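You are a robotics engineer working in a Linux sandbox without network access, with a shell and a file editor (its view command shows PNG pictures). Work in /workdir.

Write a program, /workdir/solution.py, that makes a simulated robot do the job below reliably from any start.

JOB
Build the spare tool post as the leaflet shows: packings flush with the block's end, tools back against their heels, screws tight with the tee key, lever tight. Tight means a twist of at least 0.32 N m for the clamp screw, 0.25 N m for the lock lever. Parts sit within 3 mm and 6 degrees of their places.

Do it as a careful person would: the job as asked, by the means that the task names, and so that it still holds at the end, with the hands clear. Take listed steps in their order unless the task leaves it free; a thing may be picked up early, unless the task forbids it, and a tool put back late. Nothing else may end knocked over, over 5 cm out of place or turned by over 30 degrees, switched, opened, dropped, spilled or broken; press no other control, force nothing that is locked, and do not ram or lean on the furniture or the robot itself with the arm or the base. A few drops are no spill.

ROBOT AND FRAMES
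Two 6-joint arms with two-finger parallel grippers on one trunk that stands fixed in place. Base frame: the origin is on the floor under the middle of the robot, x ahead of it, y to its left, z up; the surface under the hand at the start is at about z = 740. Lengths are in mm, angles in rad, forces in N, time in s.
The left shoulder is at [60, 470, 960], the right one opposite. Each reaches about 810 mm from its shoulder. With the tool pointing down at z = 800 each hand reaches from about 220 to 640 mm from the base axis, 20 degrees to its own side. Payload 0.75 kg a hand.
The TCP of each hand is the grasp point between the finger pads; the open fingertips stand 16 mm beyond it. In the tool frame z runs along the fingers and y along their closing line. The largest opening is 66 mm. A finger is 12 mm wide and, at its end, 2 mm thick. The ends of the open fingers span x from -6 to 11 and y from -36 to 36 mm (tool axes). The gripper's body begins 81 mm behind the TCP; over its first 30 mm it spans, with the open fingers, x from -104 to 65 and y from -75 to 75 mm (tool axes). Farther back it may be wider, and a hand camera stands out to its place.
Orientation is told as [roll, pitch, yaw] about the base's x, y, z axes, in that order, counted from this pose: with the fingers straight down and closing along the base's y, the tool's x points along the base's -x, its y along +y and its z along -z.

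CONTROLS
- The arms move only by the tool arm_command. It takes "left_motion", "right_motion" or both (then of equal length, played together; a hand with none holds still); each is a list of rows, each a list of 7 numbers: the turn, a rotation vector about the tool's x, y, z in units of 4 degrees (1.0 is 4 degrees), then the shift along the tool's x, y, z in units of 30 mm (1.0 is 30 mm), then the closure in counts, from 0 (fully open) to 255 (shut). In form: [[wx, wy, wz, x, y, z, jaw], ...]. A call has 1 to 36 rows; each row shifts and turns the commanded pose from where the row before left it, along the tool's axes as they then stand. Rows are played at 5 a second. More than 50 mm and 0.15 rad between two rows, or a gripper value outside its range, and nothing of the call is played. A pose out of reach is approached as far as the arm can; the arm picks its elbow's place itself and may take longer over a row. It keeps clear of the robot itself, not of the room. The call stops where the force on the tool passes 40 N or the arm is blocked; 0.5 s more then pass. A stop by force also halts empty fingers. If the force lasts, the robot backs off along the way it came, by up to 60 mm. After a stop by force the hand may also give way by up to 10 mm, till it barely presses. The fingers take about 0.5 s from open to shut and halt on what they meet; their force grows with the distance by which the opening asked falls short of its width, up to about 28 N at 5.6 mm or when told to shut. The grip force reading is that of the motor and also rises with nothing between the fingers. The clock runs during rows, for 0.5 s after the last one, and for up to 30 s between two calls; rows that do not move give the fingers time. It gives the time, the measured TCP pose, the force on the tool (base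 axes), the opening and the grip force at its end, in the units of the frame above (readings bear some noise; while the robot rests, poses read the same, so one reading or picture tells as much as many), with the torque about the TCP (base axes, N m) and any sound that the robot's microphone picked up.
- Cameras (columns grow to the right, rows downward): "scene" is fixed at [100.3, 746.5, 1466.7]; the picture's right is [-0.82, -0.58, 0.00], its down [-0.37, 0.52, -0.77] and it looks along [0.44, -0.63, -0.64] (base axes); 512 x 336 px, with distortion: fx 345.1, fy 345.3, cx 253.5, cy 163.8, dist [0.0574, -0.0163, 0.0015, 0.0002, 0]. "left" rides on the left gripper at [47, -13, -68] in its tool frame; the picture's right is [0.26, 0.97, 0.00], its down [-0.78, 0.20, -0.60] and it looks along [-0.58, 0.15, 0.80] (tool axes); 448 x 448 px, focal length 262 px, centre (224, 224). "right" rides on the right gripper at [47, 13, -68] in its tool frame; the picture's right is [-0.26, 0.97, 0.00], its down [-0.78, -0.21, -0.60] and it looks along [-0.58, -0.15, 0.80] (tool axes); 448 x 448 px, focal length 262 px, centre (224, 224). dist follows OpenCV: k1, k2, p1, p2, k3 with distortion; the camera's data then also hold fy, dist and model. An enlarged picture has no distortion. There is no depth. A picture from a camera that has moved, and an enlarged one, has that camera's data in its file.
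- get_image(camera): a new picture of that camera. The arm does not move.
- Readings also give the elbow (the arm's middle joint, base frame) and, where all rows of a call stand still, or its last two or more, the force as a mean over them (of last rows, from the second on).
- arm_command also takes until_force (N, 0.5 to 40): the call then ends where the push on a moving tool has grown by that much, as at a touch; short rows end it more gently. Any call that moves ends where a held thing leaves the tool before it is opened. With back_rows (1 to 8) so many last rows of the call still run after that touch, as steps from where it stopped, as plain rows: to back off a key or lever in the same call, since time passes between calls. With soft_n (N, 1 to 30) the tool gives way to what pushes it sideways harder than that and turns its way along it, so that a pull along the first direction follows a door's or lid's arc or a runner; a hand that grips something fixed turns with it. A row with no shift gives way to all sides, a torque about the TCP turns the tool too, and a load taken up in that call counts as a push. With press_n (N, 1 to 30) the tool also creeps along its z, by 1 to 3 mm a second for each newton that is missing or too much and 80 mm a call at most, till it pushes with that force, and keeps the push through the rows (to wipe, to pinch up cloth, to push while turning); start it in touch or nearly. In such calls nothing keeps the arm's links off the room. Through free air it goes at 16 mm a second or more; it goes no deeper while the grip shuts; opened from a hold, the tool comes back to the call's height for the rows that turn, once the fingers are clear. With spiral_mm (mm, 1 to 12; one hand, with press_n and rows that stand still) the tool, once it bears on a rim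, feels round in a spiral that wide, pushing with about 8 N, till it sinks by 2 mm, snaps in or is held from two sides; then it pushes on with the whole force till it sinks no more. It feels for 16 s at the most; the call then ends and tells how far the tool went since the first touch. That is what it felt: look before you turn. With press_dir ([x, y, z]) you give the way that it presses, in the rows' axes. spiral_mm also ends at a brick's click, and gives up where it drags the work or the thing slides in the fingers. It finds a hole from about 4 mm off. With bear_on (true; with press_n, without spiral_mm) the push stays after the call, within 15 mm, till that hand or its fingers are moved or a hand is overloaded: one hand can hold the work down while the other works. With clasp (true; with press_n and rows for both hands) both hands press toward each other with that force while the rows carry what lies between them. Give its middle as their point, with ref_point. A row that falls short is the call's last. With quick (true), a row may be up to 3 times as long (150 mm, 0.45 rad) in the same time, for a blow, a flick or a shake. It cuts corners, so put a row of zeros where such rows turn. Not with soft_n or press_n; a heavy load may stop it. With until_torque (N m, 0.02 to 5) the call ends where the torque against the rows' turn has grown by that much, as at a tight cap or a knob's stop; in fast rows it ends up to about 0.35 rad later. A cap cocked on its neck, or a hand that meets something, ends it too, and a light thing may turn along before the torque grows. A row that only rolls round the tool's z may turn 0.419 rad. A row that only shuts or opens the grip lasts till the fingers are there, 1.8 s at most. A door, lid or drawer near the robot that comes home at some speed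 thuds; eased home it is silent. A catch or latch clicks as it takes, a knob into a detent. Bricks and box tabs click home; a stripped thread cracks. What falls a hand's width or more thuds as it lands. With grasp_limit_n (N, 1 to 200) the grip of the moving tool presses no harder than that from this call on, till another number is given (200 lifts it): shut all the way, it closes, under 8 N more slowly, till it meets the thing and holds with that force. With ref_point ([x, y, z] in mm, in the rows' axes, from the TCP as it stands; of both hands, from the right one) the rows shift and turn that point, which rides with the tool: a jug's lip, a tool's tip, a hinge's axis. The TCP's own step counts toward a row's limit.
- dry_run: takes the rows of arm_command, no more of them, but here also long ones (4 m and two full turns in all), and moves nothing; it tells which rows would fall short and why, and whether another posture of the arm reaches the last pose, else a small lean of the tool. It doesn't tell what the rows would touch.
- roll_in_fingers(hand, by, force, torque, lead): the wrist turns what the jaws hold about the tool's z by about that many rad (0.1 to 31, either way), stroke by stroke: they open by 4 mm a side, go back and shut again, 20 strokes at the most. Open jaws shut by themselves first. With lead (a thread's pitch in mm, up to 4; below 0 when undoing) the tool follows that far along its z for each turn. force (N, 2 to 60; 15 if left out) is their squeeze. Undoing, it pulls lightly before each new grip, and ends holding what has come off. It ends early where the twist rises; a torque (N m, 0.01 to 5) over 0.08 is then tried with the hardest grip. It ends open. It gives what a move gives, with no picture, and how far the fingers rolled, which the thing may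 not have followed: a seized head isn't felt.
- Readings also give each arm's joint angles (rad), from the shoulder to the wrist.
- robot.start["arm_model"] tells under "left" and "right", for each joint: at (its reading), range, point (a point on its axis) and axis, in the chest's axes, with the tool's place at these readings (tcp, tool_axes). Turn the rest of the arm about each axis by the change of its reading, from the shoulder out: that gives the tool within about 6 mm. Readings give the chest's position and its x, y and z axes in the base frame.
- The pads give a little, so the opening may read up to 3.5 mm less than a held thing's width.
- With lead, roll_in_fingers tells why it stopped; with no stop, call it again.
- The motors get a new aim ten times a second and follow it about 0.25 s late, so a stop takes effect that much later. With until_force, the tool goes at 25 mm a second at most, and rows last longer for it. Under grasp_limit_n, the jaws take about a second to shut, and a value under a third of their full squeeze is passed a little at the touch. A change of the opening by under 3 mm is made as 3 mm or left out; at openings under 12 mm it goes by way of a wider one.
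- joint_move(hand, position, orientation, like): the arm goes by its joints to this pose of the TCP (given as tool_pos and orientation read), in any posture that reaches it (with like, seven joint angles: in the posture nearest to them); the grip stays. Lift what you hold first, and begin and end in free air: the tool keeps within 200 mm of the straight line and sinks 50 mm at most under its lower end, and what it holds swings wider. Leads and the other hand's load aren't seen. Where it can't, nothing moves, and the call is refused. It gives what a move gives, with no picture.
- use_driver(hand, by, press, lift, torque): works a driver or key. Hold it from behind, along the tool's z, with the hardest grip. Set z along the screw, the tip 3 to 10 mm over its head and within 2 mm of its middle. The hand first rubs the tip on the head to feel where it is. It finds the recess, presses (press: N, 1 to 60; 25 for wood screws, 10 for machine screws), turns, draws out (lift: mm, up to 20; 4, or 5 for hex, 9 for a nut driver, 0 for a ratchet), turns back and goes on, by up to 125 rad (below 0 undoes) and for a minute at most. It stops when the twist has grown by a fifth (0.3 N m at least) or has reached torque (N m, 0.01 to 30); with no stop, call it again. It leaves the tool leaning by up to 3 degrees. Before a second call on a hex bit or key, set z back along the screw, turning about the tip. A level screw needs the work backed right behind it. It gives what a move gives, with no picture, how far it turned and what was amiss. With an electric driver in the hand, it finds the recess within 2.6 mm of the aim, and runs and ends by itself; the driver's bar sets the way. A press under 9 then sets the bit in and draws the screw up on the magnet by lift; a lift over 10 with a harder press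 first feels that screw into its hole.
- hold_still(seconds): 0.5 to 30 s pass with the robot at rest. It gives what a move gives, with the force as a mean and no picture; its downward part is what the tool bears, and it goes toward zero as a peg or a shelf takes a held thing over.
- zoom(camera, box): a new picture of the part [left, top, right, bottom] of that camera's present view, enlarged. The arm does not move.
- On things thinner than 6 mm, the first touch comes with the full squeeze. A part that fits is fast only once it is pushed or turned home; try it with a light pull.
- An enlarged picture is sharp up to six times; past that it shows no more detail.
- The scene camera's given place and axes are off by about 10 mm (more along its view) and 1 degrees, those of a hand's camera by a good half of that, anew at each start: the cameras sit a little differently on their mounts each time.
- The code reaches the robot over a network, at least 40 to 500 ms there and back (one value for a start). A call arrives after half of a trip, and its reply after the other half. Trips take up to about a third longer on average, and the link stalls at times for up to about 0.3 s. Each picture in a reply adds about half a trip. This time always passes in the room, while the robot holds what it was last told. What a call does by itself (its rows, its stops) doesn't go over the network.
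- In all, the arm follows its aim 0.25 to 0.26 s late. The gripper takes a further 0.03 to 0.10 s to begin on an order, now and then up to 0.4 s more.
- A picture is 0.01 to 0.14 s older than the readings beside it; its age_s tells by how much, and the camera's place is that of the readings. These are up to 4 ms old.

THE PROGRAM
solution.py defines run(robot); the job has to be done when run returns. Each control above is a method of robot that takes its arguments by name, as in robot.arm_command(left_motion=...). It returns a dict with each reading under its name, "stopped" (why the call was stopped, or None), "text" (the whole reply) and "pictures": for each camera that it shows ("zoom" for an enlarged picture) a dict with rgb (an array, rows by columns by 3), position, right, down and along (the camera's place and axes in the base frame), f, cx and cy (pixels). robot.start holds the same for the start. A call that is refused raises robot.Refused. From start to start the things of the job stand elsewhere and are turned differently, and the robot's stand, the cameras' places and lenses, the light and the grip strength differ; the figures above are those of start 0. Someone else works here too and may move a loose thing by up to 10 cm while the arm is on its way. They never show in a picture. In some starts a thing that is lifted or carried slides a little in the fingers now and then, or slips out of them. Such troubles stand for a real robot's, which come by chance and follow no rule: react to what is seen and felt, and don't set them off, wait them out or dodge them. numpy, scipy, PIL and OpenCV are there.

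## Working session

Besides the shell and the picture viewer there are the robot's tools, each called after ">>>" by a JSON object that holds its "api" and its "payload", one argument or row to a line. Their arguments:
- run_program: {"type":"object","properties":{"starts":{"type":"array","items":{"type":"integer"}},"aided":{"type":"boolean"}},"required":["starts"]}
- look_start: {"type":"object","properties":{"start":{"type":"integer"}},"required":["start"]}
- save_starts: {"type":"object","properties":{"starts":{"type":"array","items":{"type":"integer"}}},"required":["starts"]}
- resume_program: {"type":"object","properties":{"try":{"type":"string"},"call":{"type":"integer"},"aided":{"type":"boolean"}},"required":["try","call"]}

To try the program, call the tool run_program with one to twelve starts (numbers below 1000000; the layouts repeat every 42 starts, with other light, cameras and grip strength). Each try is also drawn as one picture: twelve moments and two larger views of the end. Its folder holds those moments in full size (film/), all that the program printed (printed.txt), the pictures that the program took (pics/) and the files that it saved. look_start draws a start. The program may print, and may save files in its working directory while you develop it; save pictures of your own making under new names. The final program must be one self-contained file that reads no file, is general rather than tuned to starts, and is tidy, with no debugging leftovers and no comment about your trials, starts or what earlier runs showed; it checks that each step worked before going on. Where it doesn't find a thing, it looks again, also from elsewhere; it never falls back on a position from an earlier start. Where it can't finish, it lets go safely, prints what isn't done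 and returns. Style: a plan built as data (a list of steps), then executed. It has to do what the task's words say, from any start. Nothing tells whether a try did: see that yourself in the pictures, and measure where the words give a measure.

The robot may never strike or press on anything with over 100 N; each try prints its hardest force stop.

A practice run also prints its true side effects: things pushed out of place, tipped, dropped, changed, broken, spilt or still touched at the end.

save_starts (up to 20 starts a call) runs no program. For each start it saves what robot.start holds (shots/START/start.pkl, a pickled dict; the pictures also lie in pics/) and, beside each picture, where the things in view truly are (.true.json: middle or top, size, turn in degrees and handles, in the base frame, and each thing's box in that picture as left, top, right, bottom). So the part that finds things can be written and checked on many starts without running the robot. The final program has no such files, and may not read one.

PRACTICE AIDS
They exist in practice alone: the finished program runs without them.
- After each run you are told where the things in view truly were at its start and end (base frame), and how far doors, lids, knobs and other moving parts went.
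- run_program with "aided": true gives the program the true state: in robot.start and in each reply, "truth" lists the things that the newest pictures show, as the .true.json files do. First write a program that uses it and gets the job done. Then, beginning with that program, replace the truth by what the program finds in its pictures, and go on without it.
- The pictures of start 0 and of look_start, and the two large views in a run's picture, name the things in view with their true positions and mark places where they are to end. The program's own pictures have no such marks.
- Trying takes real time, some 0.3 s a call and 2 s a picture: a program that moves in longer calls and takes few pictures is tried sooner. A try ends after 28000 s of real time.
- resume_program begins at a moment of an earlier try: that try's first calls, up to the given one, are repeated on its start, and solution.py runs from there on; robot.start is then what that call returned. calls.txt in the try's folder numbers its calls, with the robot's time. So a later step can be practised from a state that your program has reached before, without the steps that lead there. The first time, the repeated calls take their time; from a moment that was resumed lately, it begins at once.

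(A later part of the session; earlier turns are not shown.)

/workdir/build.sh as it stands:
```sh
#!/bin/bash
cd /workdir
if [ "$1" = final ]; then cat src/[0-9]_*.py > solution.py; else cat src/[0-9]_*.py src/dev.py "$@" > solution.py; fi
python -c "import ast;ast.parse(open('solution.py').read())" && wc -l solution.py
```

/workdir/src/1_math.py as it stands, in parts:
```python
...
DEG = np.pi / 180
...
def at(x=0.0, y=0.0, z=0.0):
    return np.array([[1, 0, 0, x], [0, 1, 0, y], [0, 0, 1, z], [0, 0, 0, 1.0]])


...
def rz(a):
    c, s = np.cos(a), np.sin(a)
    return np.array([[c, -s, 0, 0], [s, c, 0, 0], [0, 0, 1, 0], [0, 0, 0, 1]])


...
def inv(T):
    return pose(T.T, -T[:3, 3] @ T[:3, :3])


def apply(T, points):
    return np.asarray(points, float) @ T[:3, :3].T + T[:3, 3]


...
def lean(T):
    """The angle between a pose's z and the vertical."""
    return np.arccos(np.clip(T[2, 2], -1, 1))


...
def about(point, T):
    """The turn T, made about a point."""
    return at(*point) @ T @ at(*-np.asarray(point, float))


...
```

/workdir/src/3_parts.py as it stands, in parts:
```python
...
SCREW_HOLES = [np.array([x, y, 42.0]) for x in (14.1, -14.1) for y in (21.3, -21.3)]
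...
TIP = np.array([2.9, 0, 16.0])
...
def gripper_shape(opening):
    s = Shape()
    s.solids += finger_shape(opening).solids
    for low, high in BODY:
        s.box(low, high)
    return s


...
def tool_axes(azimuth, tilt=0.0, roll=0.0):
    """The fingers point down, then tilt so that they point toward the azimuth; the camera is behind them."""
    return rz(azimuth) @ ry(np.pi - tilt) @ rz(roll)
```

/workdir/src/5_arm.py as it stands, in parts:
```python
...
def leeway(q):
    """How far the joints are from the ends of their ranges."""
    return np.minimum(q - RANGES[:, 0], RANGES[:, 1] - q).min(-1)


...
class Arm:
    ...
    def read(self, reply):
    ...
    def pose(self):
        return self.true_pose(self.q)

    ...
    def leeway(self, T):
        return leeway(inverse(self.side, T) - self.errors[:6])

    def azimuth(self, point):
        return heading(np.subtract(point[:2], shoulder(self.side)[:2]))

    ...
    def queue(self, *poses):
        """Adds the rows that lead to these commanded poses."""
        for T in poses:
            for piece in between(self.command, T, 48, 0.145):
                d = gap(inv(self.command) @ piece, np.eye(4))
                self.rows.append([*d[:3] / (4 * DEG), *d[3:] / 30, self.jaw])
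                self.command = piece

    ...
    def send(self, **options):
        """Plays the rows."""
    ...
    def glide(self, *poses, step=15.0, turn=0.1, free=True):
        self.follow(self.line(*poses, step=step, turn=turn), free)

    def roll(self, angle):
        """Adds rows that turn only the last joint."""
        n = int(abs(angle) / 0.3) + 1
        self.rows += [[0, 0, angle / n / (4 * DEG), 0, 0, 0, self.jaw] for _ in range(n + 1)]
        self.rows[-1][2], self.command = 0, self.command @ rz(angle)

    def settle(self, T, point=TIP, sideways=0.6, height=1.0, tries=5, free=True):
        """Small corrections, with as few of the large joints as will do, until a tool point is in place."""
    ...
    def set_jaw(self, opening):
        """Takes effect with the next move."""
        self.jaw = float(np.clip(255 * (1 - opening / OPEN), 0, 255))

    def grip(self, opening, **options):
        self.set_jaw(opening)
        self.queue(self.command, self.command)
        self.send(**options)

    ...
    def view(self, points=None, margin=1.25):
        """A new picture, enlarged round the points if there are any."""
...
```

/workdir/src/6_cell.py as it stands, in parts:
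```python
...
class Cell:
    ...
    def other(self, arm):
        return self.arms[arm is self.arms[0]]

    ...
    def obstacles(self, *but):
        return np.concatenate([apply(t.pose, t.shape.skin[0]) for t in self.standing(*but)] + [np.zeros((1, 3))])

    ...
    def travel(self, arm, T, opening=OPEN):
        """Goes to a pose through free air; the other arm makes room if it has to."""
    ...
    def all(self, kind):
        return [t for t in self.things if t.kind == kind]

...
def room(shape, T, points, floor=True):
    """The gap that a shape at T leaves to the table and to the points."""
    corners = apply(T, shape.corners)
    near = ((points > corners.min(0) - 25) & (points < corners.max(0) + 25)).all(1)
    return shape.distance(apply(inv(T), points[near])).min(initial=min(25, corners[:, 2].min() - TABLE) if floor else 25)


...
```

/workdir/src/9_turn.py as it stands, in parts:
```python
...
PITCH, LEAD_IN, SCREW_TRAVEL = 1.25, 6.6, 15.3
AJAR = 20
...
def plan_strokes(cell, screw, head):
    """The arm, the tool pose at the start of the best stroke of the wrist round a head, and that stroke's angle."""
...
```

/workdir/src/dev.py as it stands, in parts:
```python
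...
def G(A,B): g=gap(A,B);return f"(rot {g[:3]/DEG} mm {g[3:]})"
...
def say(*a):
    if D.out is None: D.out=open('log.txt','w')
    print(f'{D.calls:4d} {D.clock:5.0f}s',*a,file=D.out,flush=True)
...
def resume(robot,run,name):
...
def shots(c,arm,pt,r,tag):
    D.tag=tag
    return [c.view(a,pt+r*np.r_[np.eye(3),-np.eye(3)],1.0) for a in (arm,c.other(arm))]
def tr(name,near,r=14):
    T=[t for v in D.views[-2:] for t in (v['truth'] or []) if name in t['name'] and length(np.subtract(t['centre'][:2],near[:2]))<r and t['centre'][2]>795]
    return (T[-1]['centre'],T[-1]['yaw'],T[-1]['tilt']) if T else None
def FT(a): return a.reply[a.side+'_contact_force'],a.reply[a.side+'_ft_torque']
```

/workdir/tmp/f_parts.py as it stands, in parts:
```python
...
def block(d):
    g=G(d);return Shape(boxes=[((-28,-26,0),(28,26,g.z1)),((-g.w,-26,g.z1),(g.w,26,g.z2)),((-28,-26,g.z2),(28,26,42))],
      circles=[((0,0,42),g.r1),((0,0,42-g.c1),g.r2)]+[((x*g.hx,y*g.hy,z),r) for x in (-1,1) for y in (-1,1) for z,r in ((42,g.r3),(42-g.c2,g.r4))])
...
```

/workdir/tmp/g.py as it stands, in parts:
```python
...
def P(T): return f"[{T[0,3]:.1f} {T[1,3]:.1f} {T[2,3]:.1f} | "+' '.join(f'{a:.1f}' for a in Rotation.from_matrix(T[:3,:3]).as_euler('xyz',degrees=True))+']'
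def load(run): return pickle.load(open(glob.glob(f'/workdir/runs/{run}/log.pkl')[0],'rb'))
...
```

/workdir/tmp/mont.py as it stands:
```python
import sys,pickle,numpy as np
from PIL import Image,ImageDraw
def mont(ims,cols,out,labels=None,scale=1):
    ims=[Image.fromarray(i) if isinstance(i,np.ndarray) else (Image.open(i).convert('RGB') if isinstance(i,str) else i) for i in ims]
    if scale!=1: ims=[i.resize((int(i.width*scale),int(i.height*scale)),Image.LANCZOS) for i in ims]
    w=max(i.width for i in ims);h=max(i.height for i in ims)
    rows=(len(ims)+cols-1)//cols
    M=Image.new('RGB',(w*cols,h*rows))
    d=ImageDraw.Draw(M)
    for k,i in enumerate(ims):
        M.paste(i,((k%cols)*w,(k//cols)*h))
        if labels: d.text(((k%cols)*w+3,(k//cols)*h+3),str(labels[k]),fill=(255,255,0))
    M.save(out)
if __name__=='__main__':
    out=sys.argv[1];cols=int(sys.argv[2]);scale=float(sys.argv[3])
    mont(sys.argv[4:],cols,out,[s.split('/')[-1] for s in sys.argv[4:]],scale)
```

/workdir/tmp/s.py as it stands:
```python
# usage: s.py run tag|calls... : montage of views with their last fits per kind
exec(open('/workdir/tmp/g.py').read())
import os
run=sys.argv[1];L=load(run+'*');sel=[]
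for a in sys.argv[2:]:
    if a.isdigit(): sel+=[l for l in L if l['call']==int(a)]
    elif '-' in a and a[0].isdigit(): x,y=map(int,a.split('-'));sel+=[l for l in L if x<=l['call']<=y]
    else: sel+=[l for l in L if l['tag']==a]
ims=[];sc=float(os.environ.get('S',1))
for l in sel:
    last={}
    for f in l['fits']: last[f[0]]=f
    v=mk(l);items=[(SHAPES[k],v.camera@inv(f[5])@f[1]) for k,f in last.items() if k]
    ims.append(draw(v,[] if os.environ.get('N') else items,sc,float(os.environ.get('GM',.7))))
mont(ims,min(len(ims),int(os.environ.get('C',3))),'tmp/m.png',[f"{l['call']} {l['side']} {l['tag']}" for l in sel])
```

View /workdir/runs/030_start0/film.png

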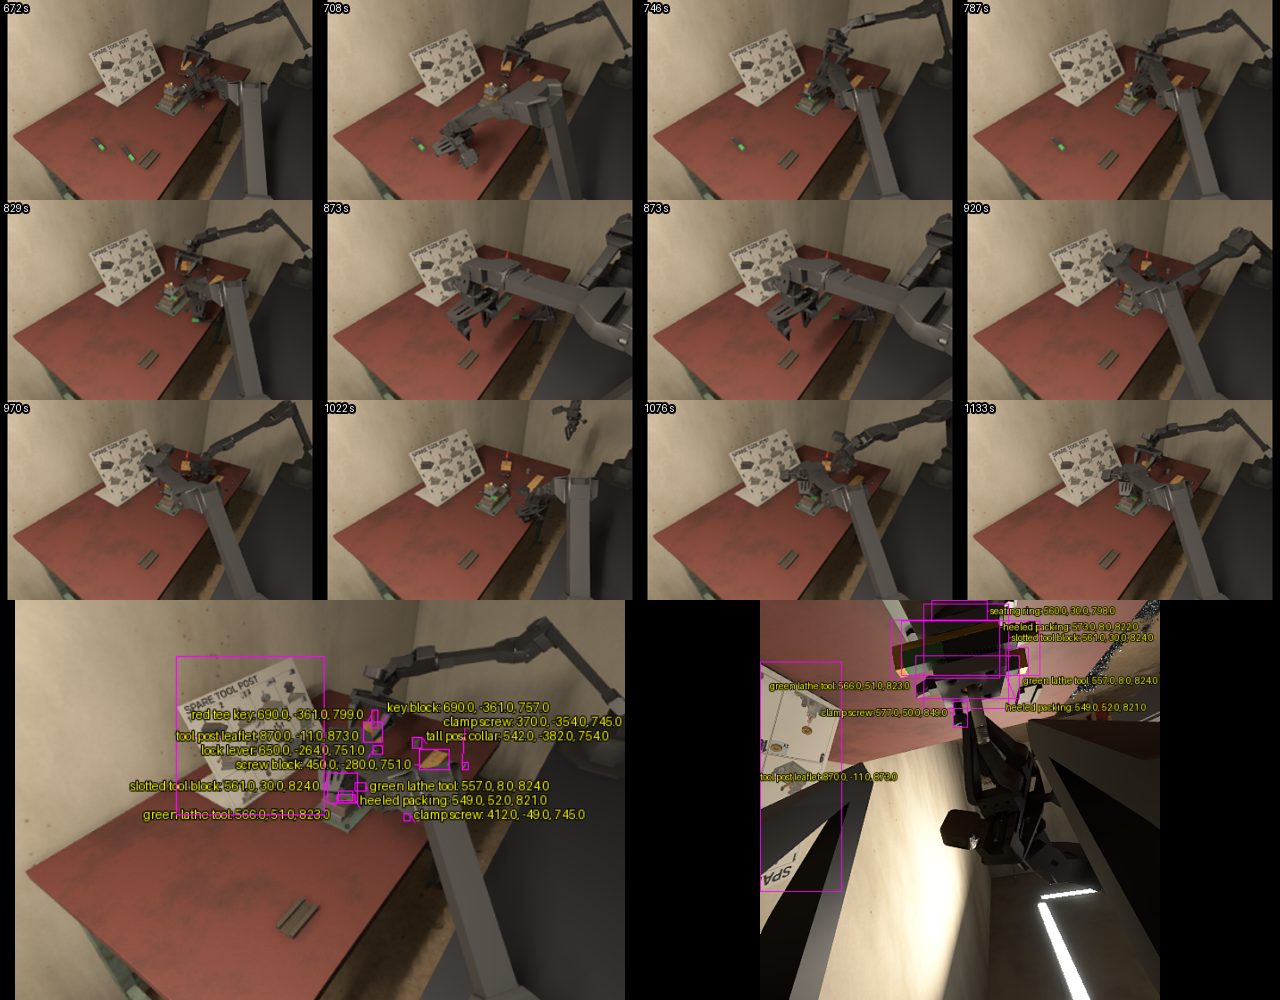

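```bash
cd /workdir && grep -h '!!' runs/*/log.txt | cut -c1-260 | sort | uniq | head; cat > exp/x10.py <<'E'
def experiment(robot):
    c=resume(robot,'030_start0','in0')
    s=[t for t in c.all('screw') if t.mounted][0];hole=SCREW_HOLES[0];block=c.all('block')[0]
    head=apply(block.pose,hole+(27-LEAD_IN)*Z)
    arm,T,span=plan_strokes(c,s,head)
    say(arm.side,round(180-lean(T)/DEG),span/DEG)
    c.travel(arm,T@rz(span/2)@at(z=-40),AJAR);arm.glide(T@rz(span/2)@at(z=-8),step=8)
    arm.settle(T@rz(span/2),12.5*Z,.7,1.)
    arm.roll(-span/2);arm.send()
    def off(): return apply(arm.pose,12.5*Z)-apply(T,12.5*Z)
    for k in range(8):
        say('start',off())
        arm.settle(T,12.5*Z,.9,1.,tries=2)
        say(' settled',off())
        try:
            arm.set_jaw(10);arm.queue(arm.command)
            if k in(0,4):
                for j in range(4):
                    arm.send();say('   ',j,off(),arm.opening,FT(arm));shots(c,arm,head,22,'st')
                    if j<3: arm.roll(span/3)
            else: arm.roll(span)
            arm.set_jaw(AJAR);arm.queue(arm.command);arm.roll(-span);arm.send()
        except Trouble as e:
            say(e,off());shots(c,arm,head,22,'stop');return
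        c.view(c.other(arm),head+22*np.r_[np.eye(3),-np.eye(3)]);say('  truth',tr('screw',s.middle))
        T=at(z=-.43)@T
E
./build.sh exp/x10.py
```

```text
 291   678s    !! arm_command stopped in row 6 (left hand): the force on the tool passed its limit at 44 N (the readings are from after the stop); the commanded pose is now the measured one
 298   729s    !! arm_command stopped in row 14 (left hand): the force on the tool passed its limit at 40 N (the readings are from after the stop); the commanded pose is now the measured one
 486  1132s    !! arm_command stopped in row 29 (left hand): the held thing left the tool; the commanded pose is now the measured one
1761 solution.py
```

>>> {"api": "resume_program", "payload": {
  "try": "030_start0",
  "call": 470,
  "aided": true
}}

```text
start 0: the program ran to its end; ended at 1158 s after 50 calls; force stops 0; side effects: none; picture: runs/031_start0/film.png
truly, at the start (base frame, mm): bronze pivot sleeve middle [442.0, 23.0, 764.0], turned 88.0 degrees; seating ring middle [723.0, 318.0, 744.0], turned 32.0 degrees; slotted tool block middle [529.0, 233.0, 761.0], turned 90.0 degrees; heeled packing middle [431.0, 447.0, 748.0], turned -113.0 degrees; green lathe tool middle [679.0, 426.0, 746.0], turned -100.0 degrees; heeled packing middle [402.0, 303.0, 748.0], turned 177.0 degrees; green lathe tool middle [540.0, 388.0, 746.0], turned -107.0 degrees; tall post collar middle [542.0, -382.0, 754.0], turned 34.0 degrees; brass thrust washer middle [659.0, -107.0, 762.0], turned -126.0 degrees; clamp screw middle [412.0, -49.0, 745.0], turned -64.0 degrees; clamp screw middle [546.0, -171.0, 745.0], turned -115.0 degrees; clamp screw middle [367.0, -268.0, 745.0], turned 87.0 degrees; clamp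 screw middle [370.0, -354.0, 745.0], turned 96.0 degrees; lock lever middle [650.0, -264.0, 751.0], turned -16.0 degrees; screw block middle [450.0, -280.0, 751.0], turned -90.0 degrees; washer peg middle [659.0, -107.0, 752.0], turned -126.0 degrees
truly, at the end (base frame, mm): bronze pivot sleeve middle [560.0, 30.0, 818.0], turned 118.0 degrees; seating ring middle [560.0, 30.0, 798.0], turned -89.0 degrees; slotted tool block middle [560.0, 31.0, 823.0], turned 92.0 degrees; heeled packing middle [575.0, 11.0, 820.0], turned 92.0 degrees; green lathe tool middle [559.0, 10.0, 823.0], turned 92.0 degrees; heeled packing middle [547.0, 53.0, 820.0], turned -88.0 degrees; green lathe tool middle [563.0, 54.0, 823.0], turned -87.0 degrees; tall post collar middle [542.0, -382.0, 754.0], turned 34.0 degrees; brass thrust washer middle [659.0, -107.0, 762.0], turned -126.0 degrees; clamp screw middle [412.0, -49.0, 745.0], turned -64.0 degrees; clamp screw middle [574.0, 52.0, 849.0], turned 107.0 degrees; clamp screw middle [370.0, -354.0, 745.0], turned 96.0 degrees; lock lever middle [650.0, -264.0, 751.0], turned -16.0 degrees; washer peg middle [659.0, -107.0, 752.0], turned -126.0 degrees; tool post leaflet middle [870.0, -11.0, 873.0], turned -92.0 degrees; packing rest middle [450.0, 360.0, 747.0], turned -90.0 degrees
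```

```bash
cd /workdir && ./L | cut -c1-220; N=1 S=0.7 C=4 python tmp/s.py 031 st
```

```text
/workdir/runs/031_start0
 470 0s left 30 140.0
 474 1079s start [ 1.23 -0.01 -1.02]
 476 1083s settled [-0.59 0.46 0.07]
 477 1084s 0 [-0.82 -0.09 -0.14] 12.9 ([-4.9, 3.9, 0.0], [-0.08, -0.18, 0.07])
 480 1087s 1 [-0.23 0.13 0.26] 13.1 ([1.2, -1.0, -0.3], [-0.04, -0.02, 0.07])
 483 1090s 2 [-0.27 0.35 1. ] 13.3 ([5.7, -4.6, 0.9], [0.07, 0.29, -0.05])
 486 1092s 3 [-1.53 0.28 0.92] 12.3 ([4.4, -3.6, 0.4], [0.16, 0.2, -0.01])
 490 1096s truth ([574.0, 52.0, 852.0], -73.0, 0)
 490 1096s start [ 0.07 -0.41 1.92]
 491 1099s settled [ 0.43 0.21 -0.04]
 493 1105s truth ([574.0, 52.0, 851.0], 166.0, 0)
 493 1105s start [ 0.6 -0.15 0.86]
 493 1105s settled [ 0.6 -0.15 0.86]
 495 1111s truth ([575.0, 51.0, 851.0], 43.0, 0)
 495 1111s start [-0.37 -0.23 1.28]
 496 1114s settled [ 0.29 0.65 -0.81]
 498 1119s truth ([574.0, 52.0, 850.0], -90.0, 0)
 498 1119s start [0.71 0.03 1.51]
 499 1122s settled [-0.27 0.07 0.42]
 500 1123s 0 [-0.85 -0.94 1.03] 12.7 ([-0.4, 0.4, 0.1], [-0.11, 0.14, 0.03])
 503 1126s 1 [-1.37 -1.91 0.81] 13.7 ([6.0, -5.0, 2.1], [0.17, 0.33, -0.05])
 506 1129s 2 [-2. -1.3 0.37] 13.5 ([4.4, -2.6, 1.4], [0.16, 0.21, -0.03])
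 509 1132s 3 [-1.76 -0.16 -0.1 ] 12.3 ([3.7, -3.0, -0.1], [0.03, 0.19, -0.02])
 513 1136s truth ([575.0, 51.0, 850.0], 110.0, 0)
 513 1136s start [-0.81 0.21 -0.33]
 513 1136s settled [-0.81 0.21 -0.33]
 515 1143s truth ([574.0, 52.0, 849.0], -12.0, 0)
 515 1143s start [-0.34 0.16 -0.2 ]
 515 1143s settled [-0.34 0.16 -0.2 ]
 517 1149s truth ([574.0, 51.0, 849.0], -134.0, 0)
 517 1149s start [ 0.4 -0.4 2.43]
 518 1151s settled [ 0.07 -0.13 -0.49]
 520 1157s truth ([574.0, 52.0, 849.0], 107.0, 0)
 520 1157s real 189 cpu 4
```

View /workdir/tmp/m.png

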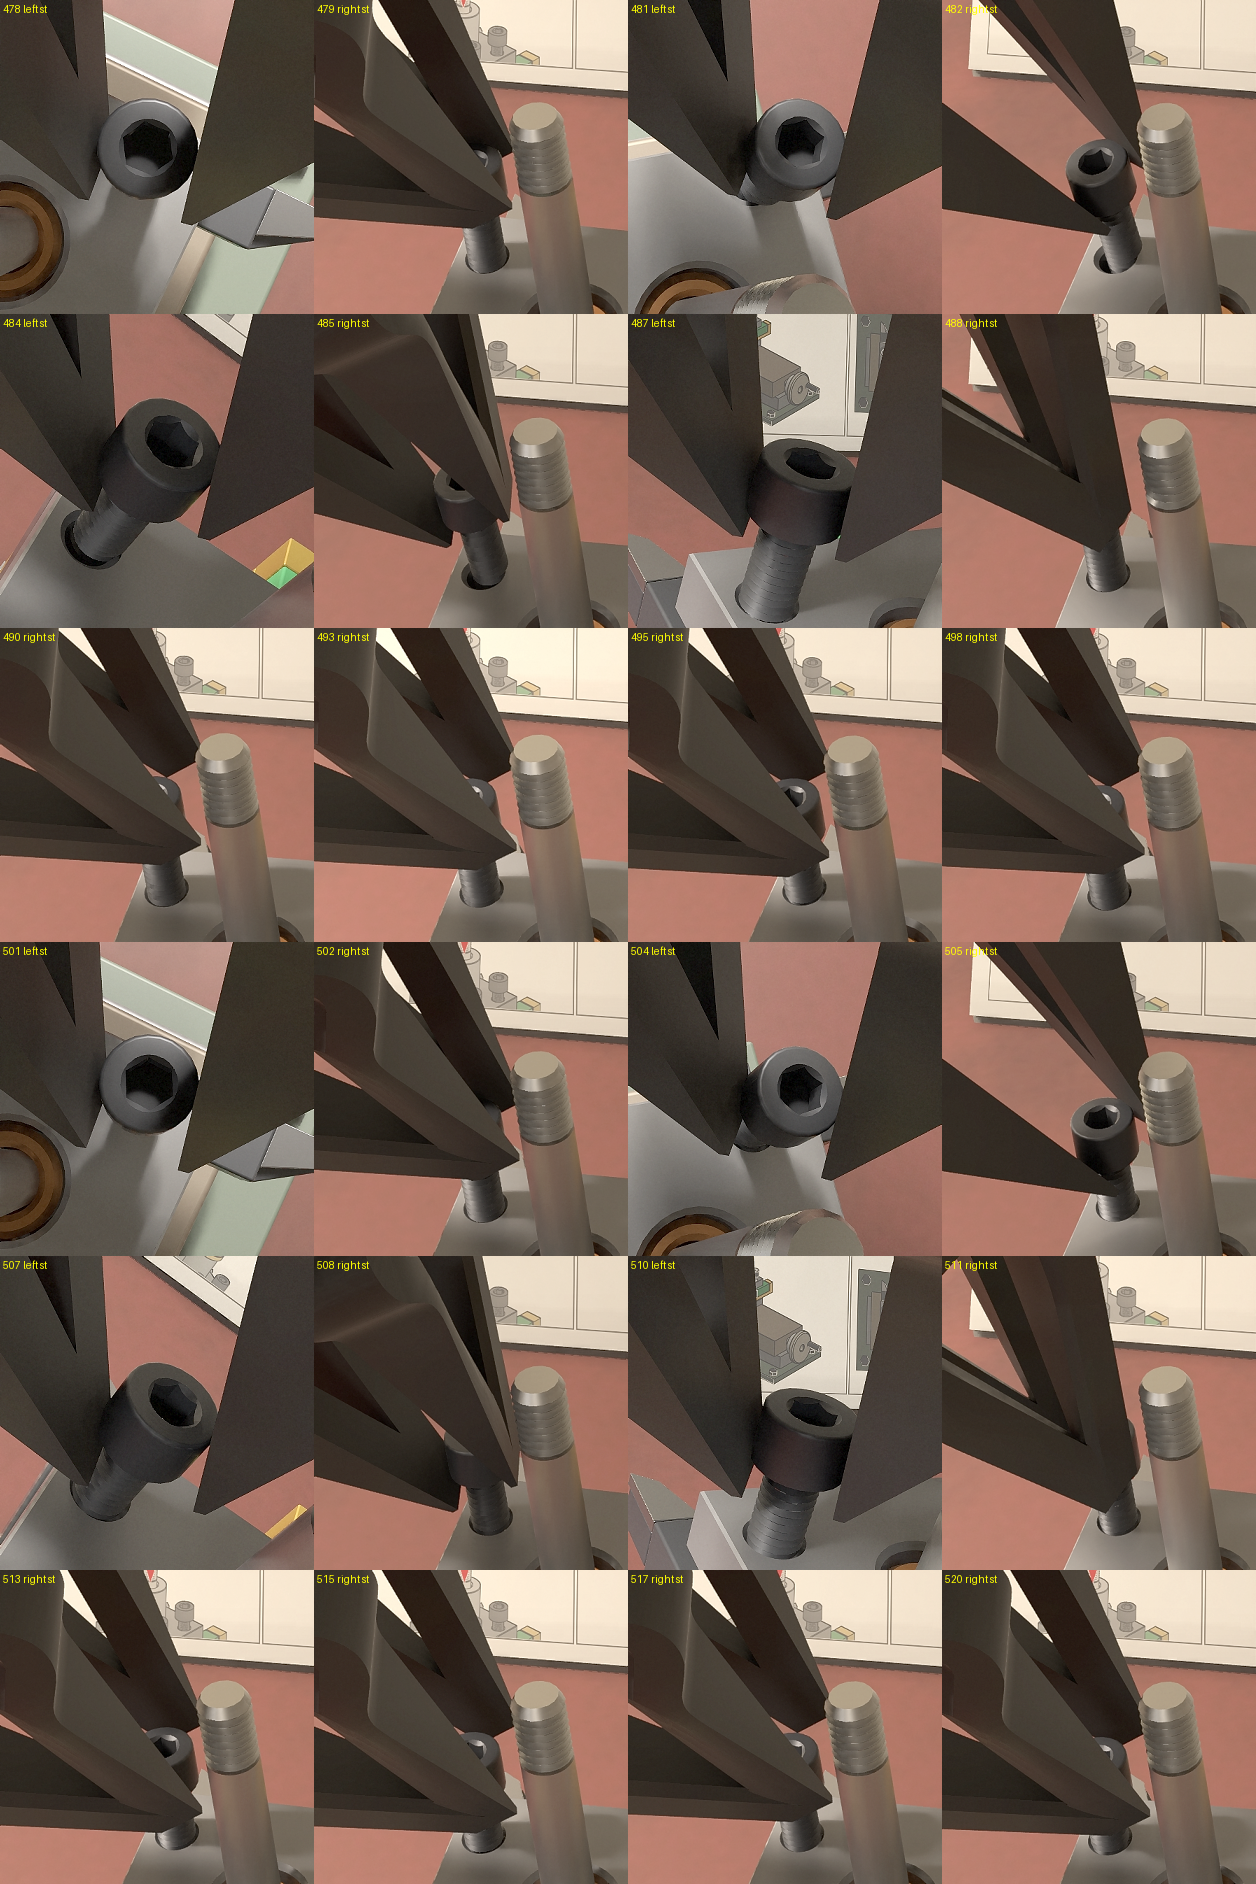

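```bash
cd /workdir && cat > exp/x11.py <<'E'
def experiment(robot):
    c=resume(robot,'030_start0','in0')
    s=[t for t in c.all('screw') if t.mounted][0];hole=SCREW_HOLES[0];block=c.all('block')[0]
    head=apply(block.pose,hole+(27-LEAD_IN)*Z);arm=c.arms[0]
    T0=arm.pose@at(z=20)
    say('tilt',180-lean(T0)/DEG,'head in tool',apply(inv(T0),head))
    cone=lambda a:about(head,rz(a*DEG))@T0
    pts=c.obstacles(s)
    say([(a,round(float(arm.leeway(cone(a))),2),round(room(gripper_shape(14),cone(a),pts,False),1)) for a in range(-90,91,10)])
    ok=[a for a in range(-90,91,5) if arm.leeway(cone(a))>.05 and room(gripper_shape(22),cone(a),pts,False)>2.8]
    a=max(ok);say(ok)
    c.travel(arm,cone(a)@at(z=-25),22);arm.glide(cone(a),step=6);arm.settle(cone(a))
    arm.grip(10)
    for d in (0,10,10,15,15,20):
        if d: arm.glide(*[at(z=-1)@cone(a-k) for k in np.arange(5,d+1,5)],free=False)
        a-=d
        shots(c,arm,head,25,'down');say('turned',d,G(arm.pose,cone(a)),tr('screw',s.middle),tr('block',block.middle))
        arm.glide(at(z=4)@cone(a),step=2,free=False)
        shots(c,arm,head,25,'up');say('   lifted',G(arm.pose,cone(a)),tr('screw',s.middle),tr('block',block.middle),FT(arm))
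        arm.glide(at(z=-1)@cone(a),step=2,free=False)
E
./build.sh exp/x11.py
```

```text
1755 solution.py
```

>>> {"api": "resume_program", "payload": {
  "try": "030_start0",
  "call": 470,
  "aided": true
}}

```text
start 0: the program ran to its end; ended at 1125 s after 31 calls; force stops 0; side effects: none; picture: runs/032_start0/film.png
truly, at the start (base frame, mm): bronze pivot sleeve middle [442.0, 23.0, 764.0], turned 88.0 degrees; seating ring middle [723.0, 318.0, 744.0], turned 32.0 degrees; slotted tool block middle [529.0, 233.0, 761.0], turned 90.0 degrees; heeled packing middle [431.0, 447.0, 748.0], turned -113.0 degrees; green lathe tool middle [679.0, 426.0, 746.0], turned -100.0 degrees; heeled packing middle [402.0, 303.0, 748.0], turned 177.0 degrees; green lathe tool middle [540.0, 388.0, 746.0], turned -107.0 degrees; tall post collar middle [542.0, -382.0, 754.0], turned 34.0 degrees; brass thrust washer middle [659.0, -107.0, 762.0], turned -126.0 degrees; clamp screw middle [412.0, -49.0, 745.0], turned -64.0 degrees; clamp screw middle [546.0, -171.0, 745.0], turned -115.0 degrees; clamp screw middle [367.0, -268.0, 745.0], turned 87.0 degrees; clamp screw middle [370.0, -354.0, 745.0], turned 96.0 degrees; lock lever middle [650.0, -264.0, 751.0], turned -16.0 degrees; screw block middle [450.0, -280.0, 751.0], turned -90.0 degrees; washer peg middle [659.0, -107.0, 752.0], turned -126.0 degrees
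truly, at the end (base frame, mm): bronze pivot sleeve middle [560.0, 30.0, 818.0], turned 119.0 degrees; seating ring middle [560.0, 30.0, 798.0], turned -90.0 degrees; slotted tool block middle [560.0, 30.0, 823.0], turned 90.0 degrees; heeled packing middle [574.0, 9.0, 820.0], turned 91.0 degrees; green lathe tool middle [558.0, 9.0, 823.0], turned 91.0 degrees; heeled packing middle [547.0, 51.0, 820.0], turned -89.0 degrees; green lathe tool middle [564.0, 51.0, 823.0], turned -89.0 degrees; tall post collar middle [542.0, -382.0, 754.0], turned 34.0 degrees; brass thrust washer middle [659.0, -107.0, 762.0], turned -126.0 degrees; clamp screw middle [412.0, -49.0, 745.0], turned -64.0 degrees; clamp screw middle [601.0, 42.0, 763.0], turned -8.0 degrees; clamp screw middle [367.0, -268.0, 745.0], turned 87.0 degrees; clamp screw middle [370.0, -354.0, 745.0], turned 96.0 degrees; lock lever middle [650.0, -264.0, 751.0], turned -16.0 degrees; washer peg middle [659.0, -107.0, 752.0], turned -126.0 degrees; tool post leaflet middle [870.0, -11.0, 873.0], turned -92.0 degrees
```

```bash
cd /workdir && ./L | cut -c1-420
```

```text
/workdir/runs/032_start0
 470 0s tilt 67.45973069715386 head in tool [ 3.67 -1.97 14.35]
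 470 0s [(-90, -0.44, 12.4), (-80, -0.44, 13.5), (-70, -0.44, 13.5), (-60, -0.44, 13.6), (-50, -0.44, 13.5), (-40, -0.44, 13.5), (-30, -0.0, 13.5), (-20, 0.16, 12.0), (-10, 0.27, 10.1), (0, 0.34, 9.3), (10, 0.31, 9.7), (20, 0.19, 
 470 0s [-25, -20, -15, -10, -5, 0, 5, 10, 15, 20, 25, 40]
 479 1094s turned 0 (rot [-0.02 -0.33 0.37] mm [ 0.23 0.42 -0.16]) ([574.0, 51.0, 852.0], 94.0, 0) ([560.0, 30.0, 823.0], 91.0, 0)
 482 1098s lifted (rot [0.12 0.25 0.21] mm [-0.25 0.72 0.23]) ([574.0, 51.0, 852.0], 94.0, 0) ([560.0, 30.0, 823.0], 91.0, 0) ([2.0, -1.9, -0.3], [-0.03, 0.13, 0.01])
 486 1103s turned 10 (rot [ 0.11 -0.26 1.51] mm [ 0.56 -0.11 -0.09]) ([574.0, 51.0, 852.0], 85.0, 1) ([560.0, 30.0, 823.0], 90.0, 0)
 489 1106s lifted (rot [0.01 0.02 1.61] mm [1. 0.46 3.11]) ([574.0, 51.0, 855.0], 85.0, 0) ([560.0, 30.0, 823.0], 90.0, 0) ([1.7, -0.7, -1.0], [-0.04, 0.1, 0.11])
 493 1111s turned 10 (rot [-0.04 -0.32 11.56] mm [-0.74 -1.84 -0.18]) ([575.0, 51.0, 852.0], 85.0, 1) ([560.0, 30.0, 823.0], 90.0, 0)
 496 1115s lifted (rot [-0.63 -0.9 11.54] mm [ 3.39 -4.91 6.47]) ([578.0, 48.0, 859.0], 86.0, 1) ([561.0, 30.0, 823.0], 90.0, 0) ([4.0, -2.4, 3.4], [-0.17, -0.29, 0.0])
 500 1120s turned 15 (rot [-1.21 -1.41 26.7 ] mm [ 2.11 -7.79 4.35]) ([580.0, 47.0, 859.0], 91.0, 1) ([561.0, 30.0, 823.0], 90.0, 0)
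 501 1124s !! arm_command stopped in row 9 (left hand): the held thing left the tool; the commanded pose is now the measured one
 501 1124s SOUND ['heard: thud']
 501 1124s Traceback (most recent call last):
 File "solution.py", line 1693, in run
 try: experiment(robot)
 File "solution.py", line 1753, in experiment
 arm.glide(at(z=4)@cone(a),step=2,free=False)
 File "solution.py", line 828, in glide
 self.follow(self.line(*poses, step=step, turn=turn), free)
 File "solution.py", line 1700, in _f
 try: _follow(self,path,*a,**k)
 File "solution.py", line 816, in follow
 self.send()
 File "solution.py", line 810, in send
 raise Trouble(f'the {self.side} arm was stopped: {self.reply["stopped"]}')
<run_path>.Trouble: the left arm was stopped: stopped in row 9 (left hand): the held thing left the tool; the commanded pose is now the measured one

 501 1124s real 77 cpu 2
```

```bash
cd /workdir && python - <<'E'
s=open('exp/x11.py').read()
s=s.replace("T0=arm.pose@at(z=20)","T0=at(*head)@tool_axes(arm.azimuth(head),45*DEG)@at(z=2)@at(*-TIP)")
s=s.replace("say([(a,round(float(arm.leeway(cone(a))),2),round(room(gripper_shape(14),cone(a),pts,False),1)) for a in range(-90,91,10)])","")
s=s.replace("a=max(ok);say(ok)","a=0\n    while a+5 in ok and a<30: a+=5\n    say(ok,a)")
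s=s.replace("(0,10,10,15,15,20)","(0,10,10,10,15,15)").replace("        if d: arm","        if a-d not in ok: break\n        if d: arm")
open('exp/x11.py','w').write(s)
E
./build.sh exp/x11.py
```

```text
1758 solution.py
```

>>> {"api": "resume_program", "payload": {
  "try": "030_start0",
  "call": 470,
  "aided": true
}}

```text
start 0: the program ran to its end; ended at 1093 s after 9 calls; force stops 0; side effects: tp screw1 is still touched; picture: runs/033_start0/film.png
truly, at the start (base frame, mm): bronze pivot sleeve middle [442.0, 23.0, 764.0], turned 88.0 degrees; seating ring middle [723.0, 318.0, 744.0], turned 32.0 degrees; slotted tool block middle [529.0, 233.0, 761.0], turned 90.0 degrees; heeled packing middle [431.0, 447.0, 748.0], turned -113.0 degrees; green lathe tool middle [679.0, 426.0, 746.0], turned -100.0 degrees; heeled packing middle [402.0, 303.0, 748.0], turned 177.0 degrees; green lathe tool middle [540.0, 388.0, 746.0], turned -107.0 degrees; tall post collar middle [542.0, -382.0, 754.0], turned 34.0 degrees; brass thrust washer middle [659.0, -107.0, 762.0], turned -126.0 degrees; clamp screw middle [412.0, -49.0, 745.0], turned -64.0 degrees; clamp screw middle [546.0, -171.0, 745.0], turned -115.0 degrees; clamp screw middle [367.0, -268.0, 745.0], turned 87.0 degrees; clamp screw middle [370.0, -354.0, 745.0], turned 96.0 degrees; lock lever middle [650.0, -264.0, 751.0], turned -16.0 degrees; screw block middle [450.0, -280.0, 751.0], turned -90.0 degrees; washer peg middle [659.0, -107.0, 752.0], turned -126.0 degrees
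truly, at the end (base frame, mm): bronze pivot sleeve middle [560.0, 30.0, 818.0], turned 119.0 degrees; seating ring middle [560.0, 30.0, 798.0], turned -90.0 degrees; slotted tool block middle [560.0, 30.0, 823.0], turned 91.0 degrees; heeled packing middle [575.0, 10.0, 820.0], turned 92.0 degrees; green lathe tool middle [559.0, 9.0, 823.0], turned 92.0 degrees; heeled packing middle [547.0, 51.0, 820.0], turned -88.0 degrees; green lathe tool middle [564.0, 51.0, 823.0], turned -88.0 degrees; tall post collar middle [542.0, -382.0, 754.0], turned 34.0 degrees; brass thrust washer middle [659.0, -107.0, 762.0], turned -126.0 degrees; clamp screw middle [412.0, -49.0, 745.0], turned -64.0 degrees; clamp screw middle [574.0, 51.0, 852.0], turned 94.0 degrees; clamp screw middle [367.0, -268.0, 745.0], turned 87.0 degrees; clamp screw middle [370.0, -354.0, 745.0], turned 96.0 degrees; lock lever middle [650.0, -264.0, 751.0], turned -16.0 degrees; washer peg middle [659.0, -107.0, 752.0], turned -126.0 degrees; tool post leaflet middle [870.0, -11.0, 873.0], turned -92.0 degrees
```

```bash
cd /workdir && ./L | cut -c1-420
```

```text
/workdir/runs/033_start0
 470 0s tilt 45.0 head in tool [ 2.9 0. 14. ]
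 470 0s [-50, -45, -40, -35, -30, -25, -20, -15, -10, -5] 0
 479 1092s real 12 cpu 2
```

```bash
cd /workdir && sed -i 's/    a=0$/    a=-5/; s/;say(ok)//' exp/x11.py && sed -i 's/^    a=0\b/    a=-5/' exp/x11.py && grep -n 'a=-5' exp/x11.py; ./build.sh exp/x11.py
```

```text
11:    a=-5
1758 solution.py
```

>>> {"api": "resume_program", "payload": {
  "try": "030_start0",
  "call": 470,
  "aided": true
}}

```text
start 0: the program ran to its end; ended at 1131 s after 42 calls; force stops 0; side effects: tp screw1 is still touched; picture: runs/034_start0/film.png
truly, at the start (base frame, mm): bronze pivot sleeve middle [442.0, 23.0, 764.0], turned 88.0 degrees; seating ring middle [723.0, 318.0, 744.0], turned 32.0 degrees; slotted tool block middle [529.0, 233.0, 761.0], turned 90.0 degrees; heeled packing middle [431.0, 447.0, 748.0], turned -113.0 degrees; green lathe tool middle [679.0, 426.0, 746.0], turned -100.0 degrees; heeled packing middle [402.0, 303.0, 748.0], turned 177.0 degrees; green lathe tool middle [540.0, 388.0, 746.0], turned -107.0 degrees; tall post collar middle [542.0, -382.0, 754.0], turned 34.0 degrees; brass thrust washer middle [659.0, -107.0, 762.0], turned -126.0 degrees; clamp screw middle [412.0, -49.0, 745.0], turned -64.0 degrees; clamp screw middle [546.0, -171.0, 745.0], turned -115.0 degrees; clamp screw middle [367.0, -268.0, 745.0], turned 87.0 degrees; clamp screw middle [370.0, -354.0, 745.0], turned 96.0 degrees; lock lever middle [650.0, -264.0, 751.0], turned -16.0 degrees; screw block middle [450.0, -280.0, 751.0], turned -90.0 degrees; washer peg middle [659.0, -107.0, 752.0], turned -126.0 degrees
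truly, at the end (base frame, mm): bronze pivot sleeve middle [560.0, 30.0, 818.0], turned 119.0 degrees; seating ring middle [560.0, 30.0, 798.0], turned -89.0 degrees; slotted tool block middle [560.0, 30.0, 823.0], turned 90.0 degrees; heeled packing middle [574.0, 10.0, 820.0], turned 91.0 degrees; green lathe tool middle [558.0, 9.0, 823.0], turned 91.0 degrees; heeled packing middle [547.0, 51.0, 821.0], turned -89.0 degrees; green lathe tool middle [564.0, 52.0, 823.0], turned -89.0 degrees; tall post collar middle [542.0, -382.0, 754.0], turned 34.0 degrees; brass thrust washer middle [659.0, -107.0, 762.0], turned -126.0 degrees; clamp screw middle [412.0, -49.0, 745.0], turned -64.0 degrees; clamp screw middle [574.0, 51.0, 852.0], turned 49.0 degrees; clamp screw middle [367.0, -268.0, 745.0], turned 87.0 degrees; clamp screw middle [370.0, -354.0, 745.0], turned 96.0 degrees; lock lever middle [650.0, -264.0, 751.0], turned -16.0 degrees; washer peg middle [659.0, -107.0, 752.0], turned -126.0 degrees; tool post leaflet middle [870.0, -11.0, 873.0], turned -92.0 degrees
```

```bash
cd /workdir && ./L | cut -c1-420
```

```text
/workdir/runs/034_start0
 470 0s tilt 45.0 head in tool [ 2.9 0. 14. ]
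 470 0s [-50, -45, -40, -35, -30, -25, -20, -15, -10, -5] -5
 480 1091s turned 0 (rot [ 0.14 -0.04 0.45] mm [-1.22 -0.82 0.17]) ([574.0, 51.0, 852.0], 93.0, 0) ([560.0, 30.0, 823.0], 90.0, 0)
 483 1094s lifted (rot [0.23 0.35 0.08] mm [-1.98 -0.04 0.18]) ([574.0, 52.0, 852.0], 93.0, 0) ([560.0, 31.0, 823.0], 91.0, 0) ([-2.4, 0.1, -2.4], [-0.02, -0.16, 0.02])
 487 1100s turned 10 (rot [ 0.01 -0.16 -0.4 ] mm [-0.88 -1.5 0.16]) ([575.0, 51.0, 852.0], 84.0, 0) ([561.0, 30.0, 823.0], 89.0, 0)
 490 1103s lifted (rot [ 0.27 0.17 -0.42] mm [-1.35 -0.66 0.11]) ([574.0, 51.0, 852.0], 84.0, 0) ([560.0, 30.0, 823.0], 90.0, 0) ([5.1, -3.3, -1.9], [0.12, 0.2, -0.16])
 494 1108s turned 10 (rot [-0.08 -0.06 -0.17] mm [-1.17 -1.02 -0.31]) ([575.0, 51.0, 852.0], 74.0, 0) ([560.0, 30.0, 823.0], 90.0, 0)
 497 1111s lifted (rot [ 0.13 0.19 -0.28] mm [-1.6 -0.41 -0.22]) ([574.0, 52.0, 852.0], 74.0, 0) ([560.0, 31.0, 823.0], 91.0, 0) ([4.1, -3.2, -0.5], [0.09, 0.11, -0.12])
 501 1116s turned 10 (rot [-0.22 0.03 -0.19] mm [-1.06 -1.08 -0.41]) ([575.0, 51.0, 852.0], 64.0, 0) ([560.0, 30.0, 823.0], 90.0, 0)
 504 1119s lifted (rot [ 0.19 0.09 -0.34] mm [-1.52 -0.45 -0.18]) ([574.0, 52.0, 852.0], 64.0, 0) ([560.0, 31.0, 823.0], 90.0, 0) ([6.6, -3.1, -1.7], [0.07, 0.24, -0.14])
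 508 1124s turned 15 (rot [-0.26 -0.13 -0.48] mm [-1.09 -1.07 -0.14]) ([575.0, 51.0, 852.0], 49.0, 0) ([560.0, 30.0, 823.0], 89.0, 0)
 511 1128s lifted (rot [ 0.35 -0.07 -0.81] mm [-2.49 -1.64 1.37]) ([573.0, 51.0, 853.0], 49.0, 1) ([560.0, 30.0, 824.0], 91.0, 1) ([-5.2, 2.1, -5.3], [-0.04, 0.03, 0.02])
 512 1131s real 106 cpu 3
```

```bash
cd /workdir && python - <<'E'
import json,glob
for s in range(20):
    T={}
    for f in glob.glob(f'shots/{s}/pics/*.true.json')+glob.glob(f'shots/{s}/*.true.json'):
        d=json.load(open(f))
        for t in (d if isinstance(d,list) else d.get('things',d)):
            T[t['name']]=t
    if s==0: print(list(T))
    g=lambda n:next(((t['centre'],t['yaw']) for k,t in T.items() if n in k),None)
    print(s,'key',g('tee key'),'kb',g('key block'),'lever',g('lever'),'peg',g('peg'),'leaflet',g('leaflet'))
E
```

```text
['bronze pivot sleeve', 'seating ring', 'slotted tool block', 'heeled packing', 'green lathe tool', 'tall post collar', 'brass thrust washer', 'clamp screw', 'lock lever', 'screw block', 'washer peg']
0 key None kb None lever ([650.0, -264.0, 751.0], -16.0) peg ([659.0, -107.0, 752.0], -126.0) leaflet None
1 key None kb None lever ([601.0, -270.0, 751.0], 164.0) peg ([373.0, -180.0, 752.0], -55.0) leaflet None
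2 key None kb None lever ([555.0, -114.0, 751.0], -61.0) peg ([383.0, -95.0, 752.0], -57.0) leaflet None
3 key None kb None lever ([616.0, -155.0, 751.0], 10.0) peg None leaflet None
4 key None kb None lever ([626.0, -86.0, 751.0], 2.0) peg ([525.0, -175.0, 752.0], -79.0) leaflet None
5 key None kb None lever ([493.0, -381.0, 751.0], -70.0) peg ([466.0, -204.0, 752.0], -90.0) leaflet None
6 key None kb None lever ([559.0, -183.0, 751.0], -90.0) peg ([382.0, -145.0, 752.0], -118.0) leaflet None
7 key None kb None lever ([590.0, -333.0, 762.0], -118.0) peg ([493.0, -314.0, 752.0], -60.0) leaflet None
8 key None kb None lever ([681.0, -151.0, 751.0], 127.0) peg ([517.0, -221.0, 752.0], -81.0) leaflet None
9 key None kb None lever ([591.0, -379.0, 751.0], 9.0) peg None leaflet None
10 key ([537.0, -321.0, 799.0], -109.0) kb None lever ([693.0, -170.0, 751.0], -102.0) peg None leaflet None
11 key None kb None lever ([536.0, -223.0, 751.0], -161.0) peg ([311.0, -124.0, 752.0], -116.0) leaflet None
12 key ([532.0, -332.0, 799.0], -105.0) kb None lever ([667.0, -215.0, 751.0], 121.0) peg None leaflet None
13 key None kb None lever ([554.0, -288.0, 751.0], 92.0) peg ([466.0, -206.0, 752.0], -69.0) leaflet None
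14 key None kb None lever ([591.0, -166.0, 751.0], -137.0) peg ([476.0, -163.0, 752.0], -72.0) leaflet None
15 key None kb None lever ([633.0, -264.0, 751.0], -92.0) peg ([422.0, -207.0, 752.0], -70.0) leaflet ([656.0, 27.0, 873.0], -89.0)
16 key None kb None lever ([611.0, -201.0, 751.0], 163.0) peg ([401.0, -153.0, 752.0], -103.0) leaflet None
17 key None kb None lever ([578.0, -308.0, 762.0], -103.0) peg None leaflet None
18 key None kb None lever ([653.0, -281.0, 751.0], -55.0) peg None leaflet None
19 key None kb None lever ([618.0, -374.0, 751.0], 66.0) peg ([582.0, -248.0, 752.0], -78.0) leaflet None
```

```bash
cd /workdir && ls tmp/found*.pkl | wc -l; ls runs | tr '\n' ' ' | cut -c1-1500; cat tmp/g.py; python - <<'E'
exec(open('/workdir/tmp/g.py').read())
import pickle
for s in range(20):
    try: F=pickle.load(open(f'tmp/found{s}.pkl','rb'))
    except: continue
    st=pickle.load(open(glob.glob(f'runs/017_start{s}/state_*.pkl')[0],'rb'))
    print(s,'stud',st['things'][0]['pose'][:2,3].round(),[(k,P(T)) for k,T in F if k in('key','key block')])
E
```

```text
12
002_start0 003_start0 004_start0 005_start0 006_start0 007_start0 008_start0 009_start0 010_start0 011_start0 011_start1 011_start2 011_start3 012_start0 012_start1 012_start2 013_start0 013_start1 013_start2 013_start3 014_start0 015_start1 016_start1 017_start0 017_start1 017_start10 017_start11 017_start2 017_start3 017_start4 017_start5 017_start6 017_start7 017_start8 017_start9 018_start0 019_start0 020_start0 021_start0 022_start0 023_start0 024_start0 025_start0 026_start0 027_start0 028_start0 029_start0 030_start0 031_start0 032_start0 033_start0 034_start0 
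import sys,glob;sys.path.insert(0,'/workdir/tmp')
exec(''.join(open(f).read() for f in sorted(glob.glob('/workdir/src/[0-9]_*.py'))))
import pickle
from mont import mont
np.set_printoptions(precision=2,suppress=True,linewidth=200)
def P(T): return f"[{T[0,3]:.1f} {T[1,3]:.1f} {T[2,3]:.1f} | "+' '.join(f'{a:.1f}' for a in Rotation.from_matrix(T[:3,:3]).as_euler('xyz',degrees=True))+']'
def load(run): return pickle.load(open(glob.glob(f'/workdir/runs/{run}/log.pkl')[0],'rb'))
def mk(l,cam=None):
    v=View(dict(rgb=cv2.imdecode(l['png'],1),f=l['f'],cx=l['c'][0],cy=l['c'][1]),l['camera'] if cam is None else cam,[(finger_shape(round(l['opening'])),l['pose'])]);v.log=l;return v
def draw(view,items,scale=1.5,gamma=.7,flip=True):
    im=cv2.resize((255*(view.rgb/255)**gamma).astype(np.uint8),None,fx=scale,fy=scale,interpolation=cv2.INTER_CUBIC)
    for k,(sh,T) in enumerate(items):
        for u in view.outline(sh,T,5)[1]: cv2.circle(im,tuple(np.round(((u+.5)*scale-.5)*8).astype(int)),7,[(0,255,255),(255,255,0),(255,0,255),(0,255,0)][k%4],-1,cv2.LINE_AA,3)
    return np.ascontiguousarray(im[::-1,::-1]) if flip else im
_d=open('/workdir/src/dev.py').read()
exec('def restore'+_d.split('def restore')[1].split('def run')[0].replace("D.calls=s['call'];",""))
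def state(run,name): return restore(None,pickle.load(open(glob.glob(f'/workdir/runs/{run}*/state_{name}.pkl')[0],'rb')))
0 stud [555.  32.] [('key block', '[686.2 -359.0 740.2 | -0.1 -0.3 115.3]'), ('key', '[685.5 -358.2 745.4 | 0.0 0.4 -64.9]')]
1 stud [506. -24.] [('key block', '[513.0 -403.9 740.7 | -0.1 0.1 89.8]'), ('key', '[515.5 -402.1 745.8 | 0.1 -0.3 -96.0]')]
2 stud [462.  82.] [('key block', '[635.8 -301.1 740.0 | -0.1 0.0 -96.3]'), ('key', '[636.4 -299.1 745.5 | -0.0 0.1 -96.9]')]
3 stud [513. 129.] [('key block', '[685.9 -248.5 739.8 | -0.4 -0.0 93.1]'), ('key', '[683.9 -248.6 745.7 | 0.0 -0.1 92.8]')]
4 stud [507. 131.] [('key block', '[698.7 -168.1 740.4 | -0.2 -0.3 114.0]'), ('key', '[697.7 -167.4 745.6 | -0.1 -0.4 115.1]')]
5 stud [512. -17.] [('key block', '[623.5 -405.9 741.4 | 0.2 0.1 -111.6]'), ('key', '[624.1 -404.4 745.4 | 0.1 -0.1 68.0]')]
6 stud [460.  31.] [('key block', '[582.2 -302.8 740.6 | -0.1 0.1 -61.8]'), ('key', '[582.7 -303.1 745.5 | 0.2 0.0 118.2]')]
7 stud [505. -71.] [('key block', '[589.6 -440.8 740.3 | 0.1 -0.2 -66.0]'), ('key', '[588.0 -440.4 745.4 | -0.2 0.1 -65.6]')]
8 stud [456.  79.] [('key block', '[547.6 -321.8 740.6 | -0.2 -0.0 -65.0]'), ('key', '[547.9 -321.7 745.4 | 0.2 -0.2 114.3]')]
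9 stud [511. -67.] [('key block', '[663.5 -495.8 740.9 | -0.4 0.0 69.2]'), ('key', '[663.9 -494.8 745.3 | -0.1 -0.1 69.1]')]
10 stud [460.  38.] [('key block', '[542.8 -312.4 740.8 | -0.1 0.3 71.9]'), ('key', '[543.6 -312.2 745.7 | 0.0 0.0 72.4]')]
11 stud [408.  29.] [('key block', '[523.6 -368.3 740.9 | 0.0 -0.0 -57.4]'), ('key', '[524.1 -369.4 746.0 | 0.2 -0.1 -57.5]')]
```

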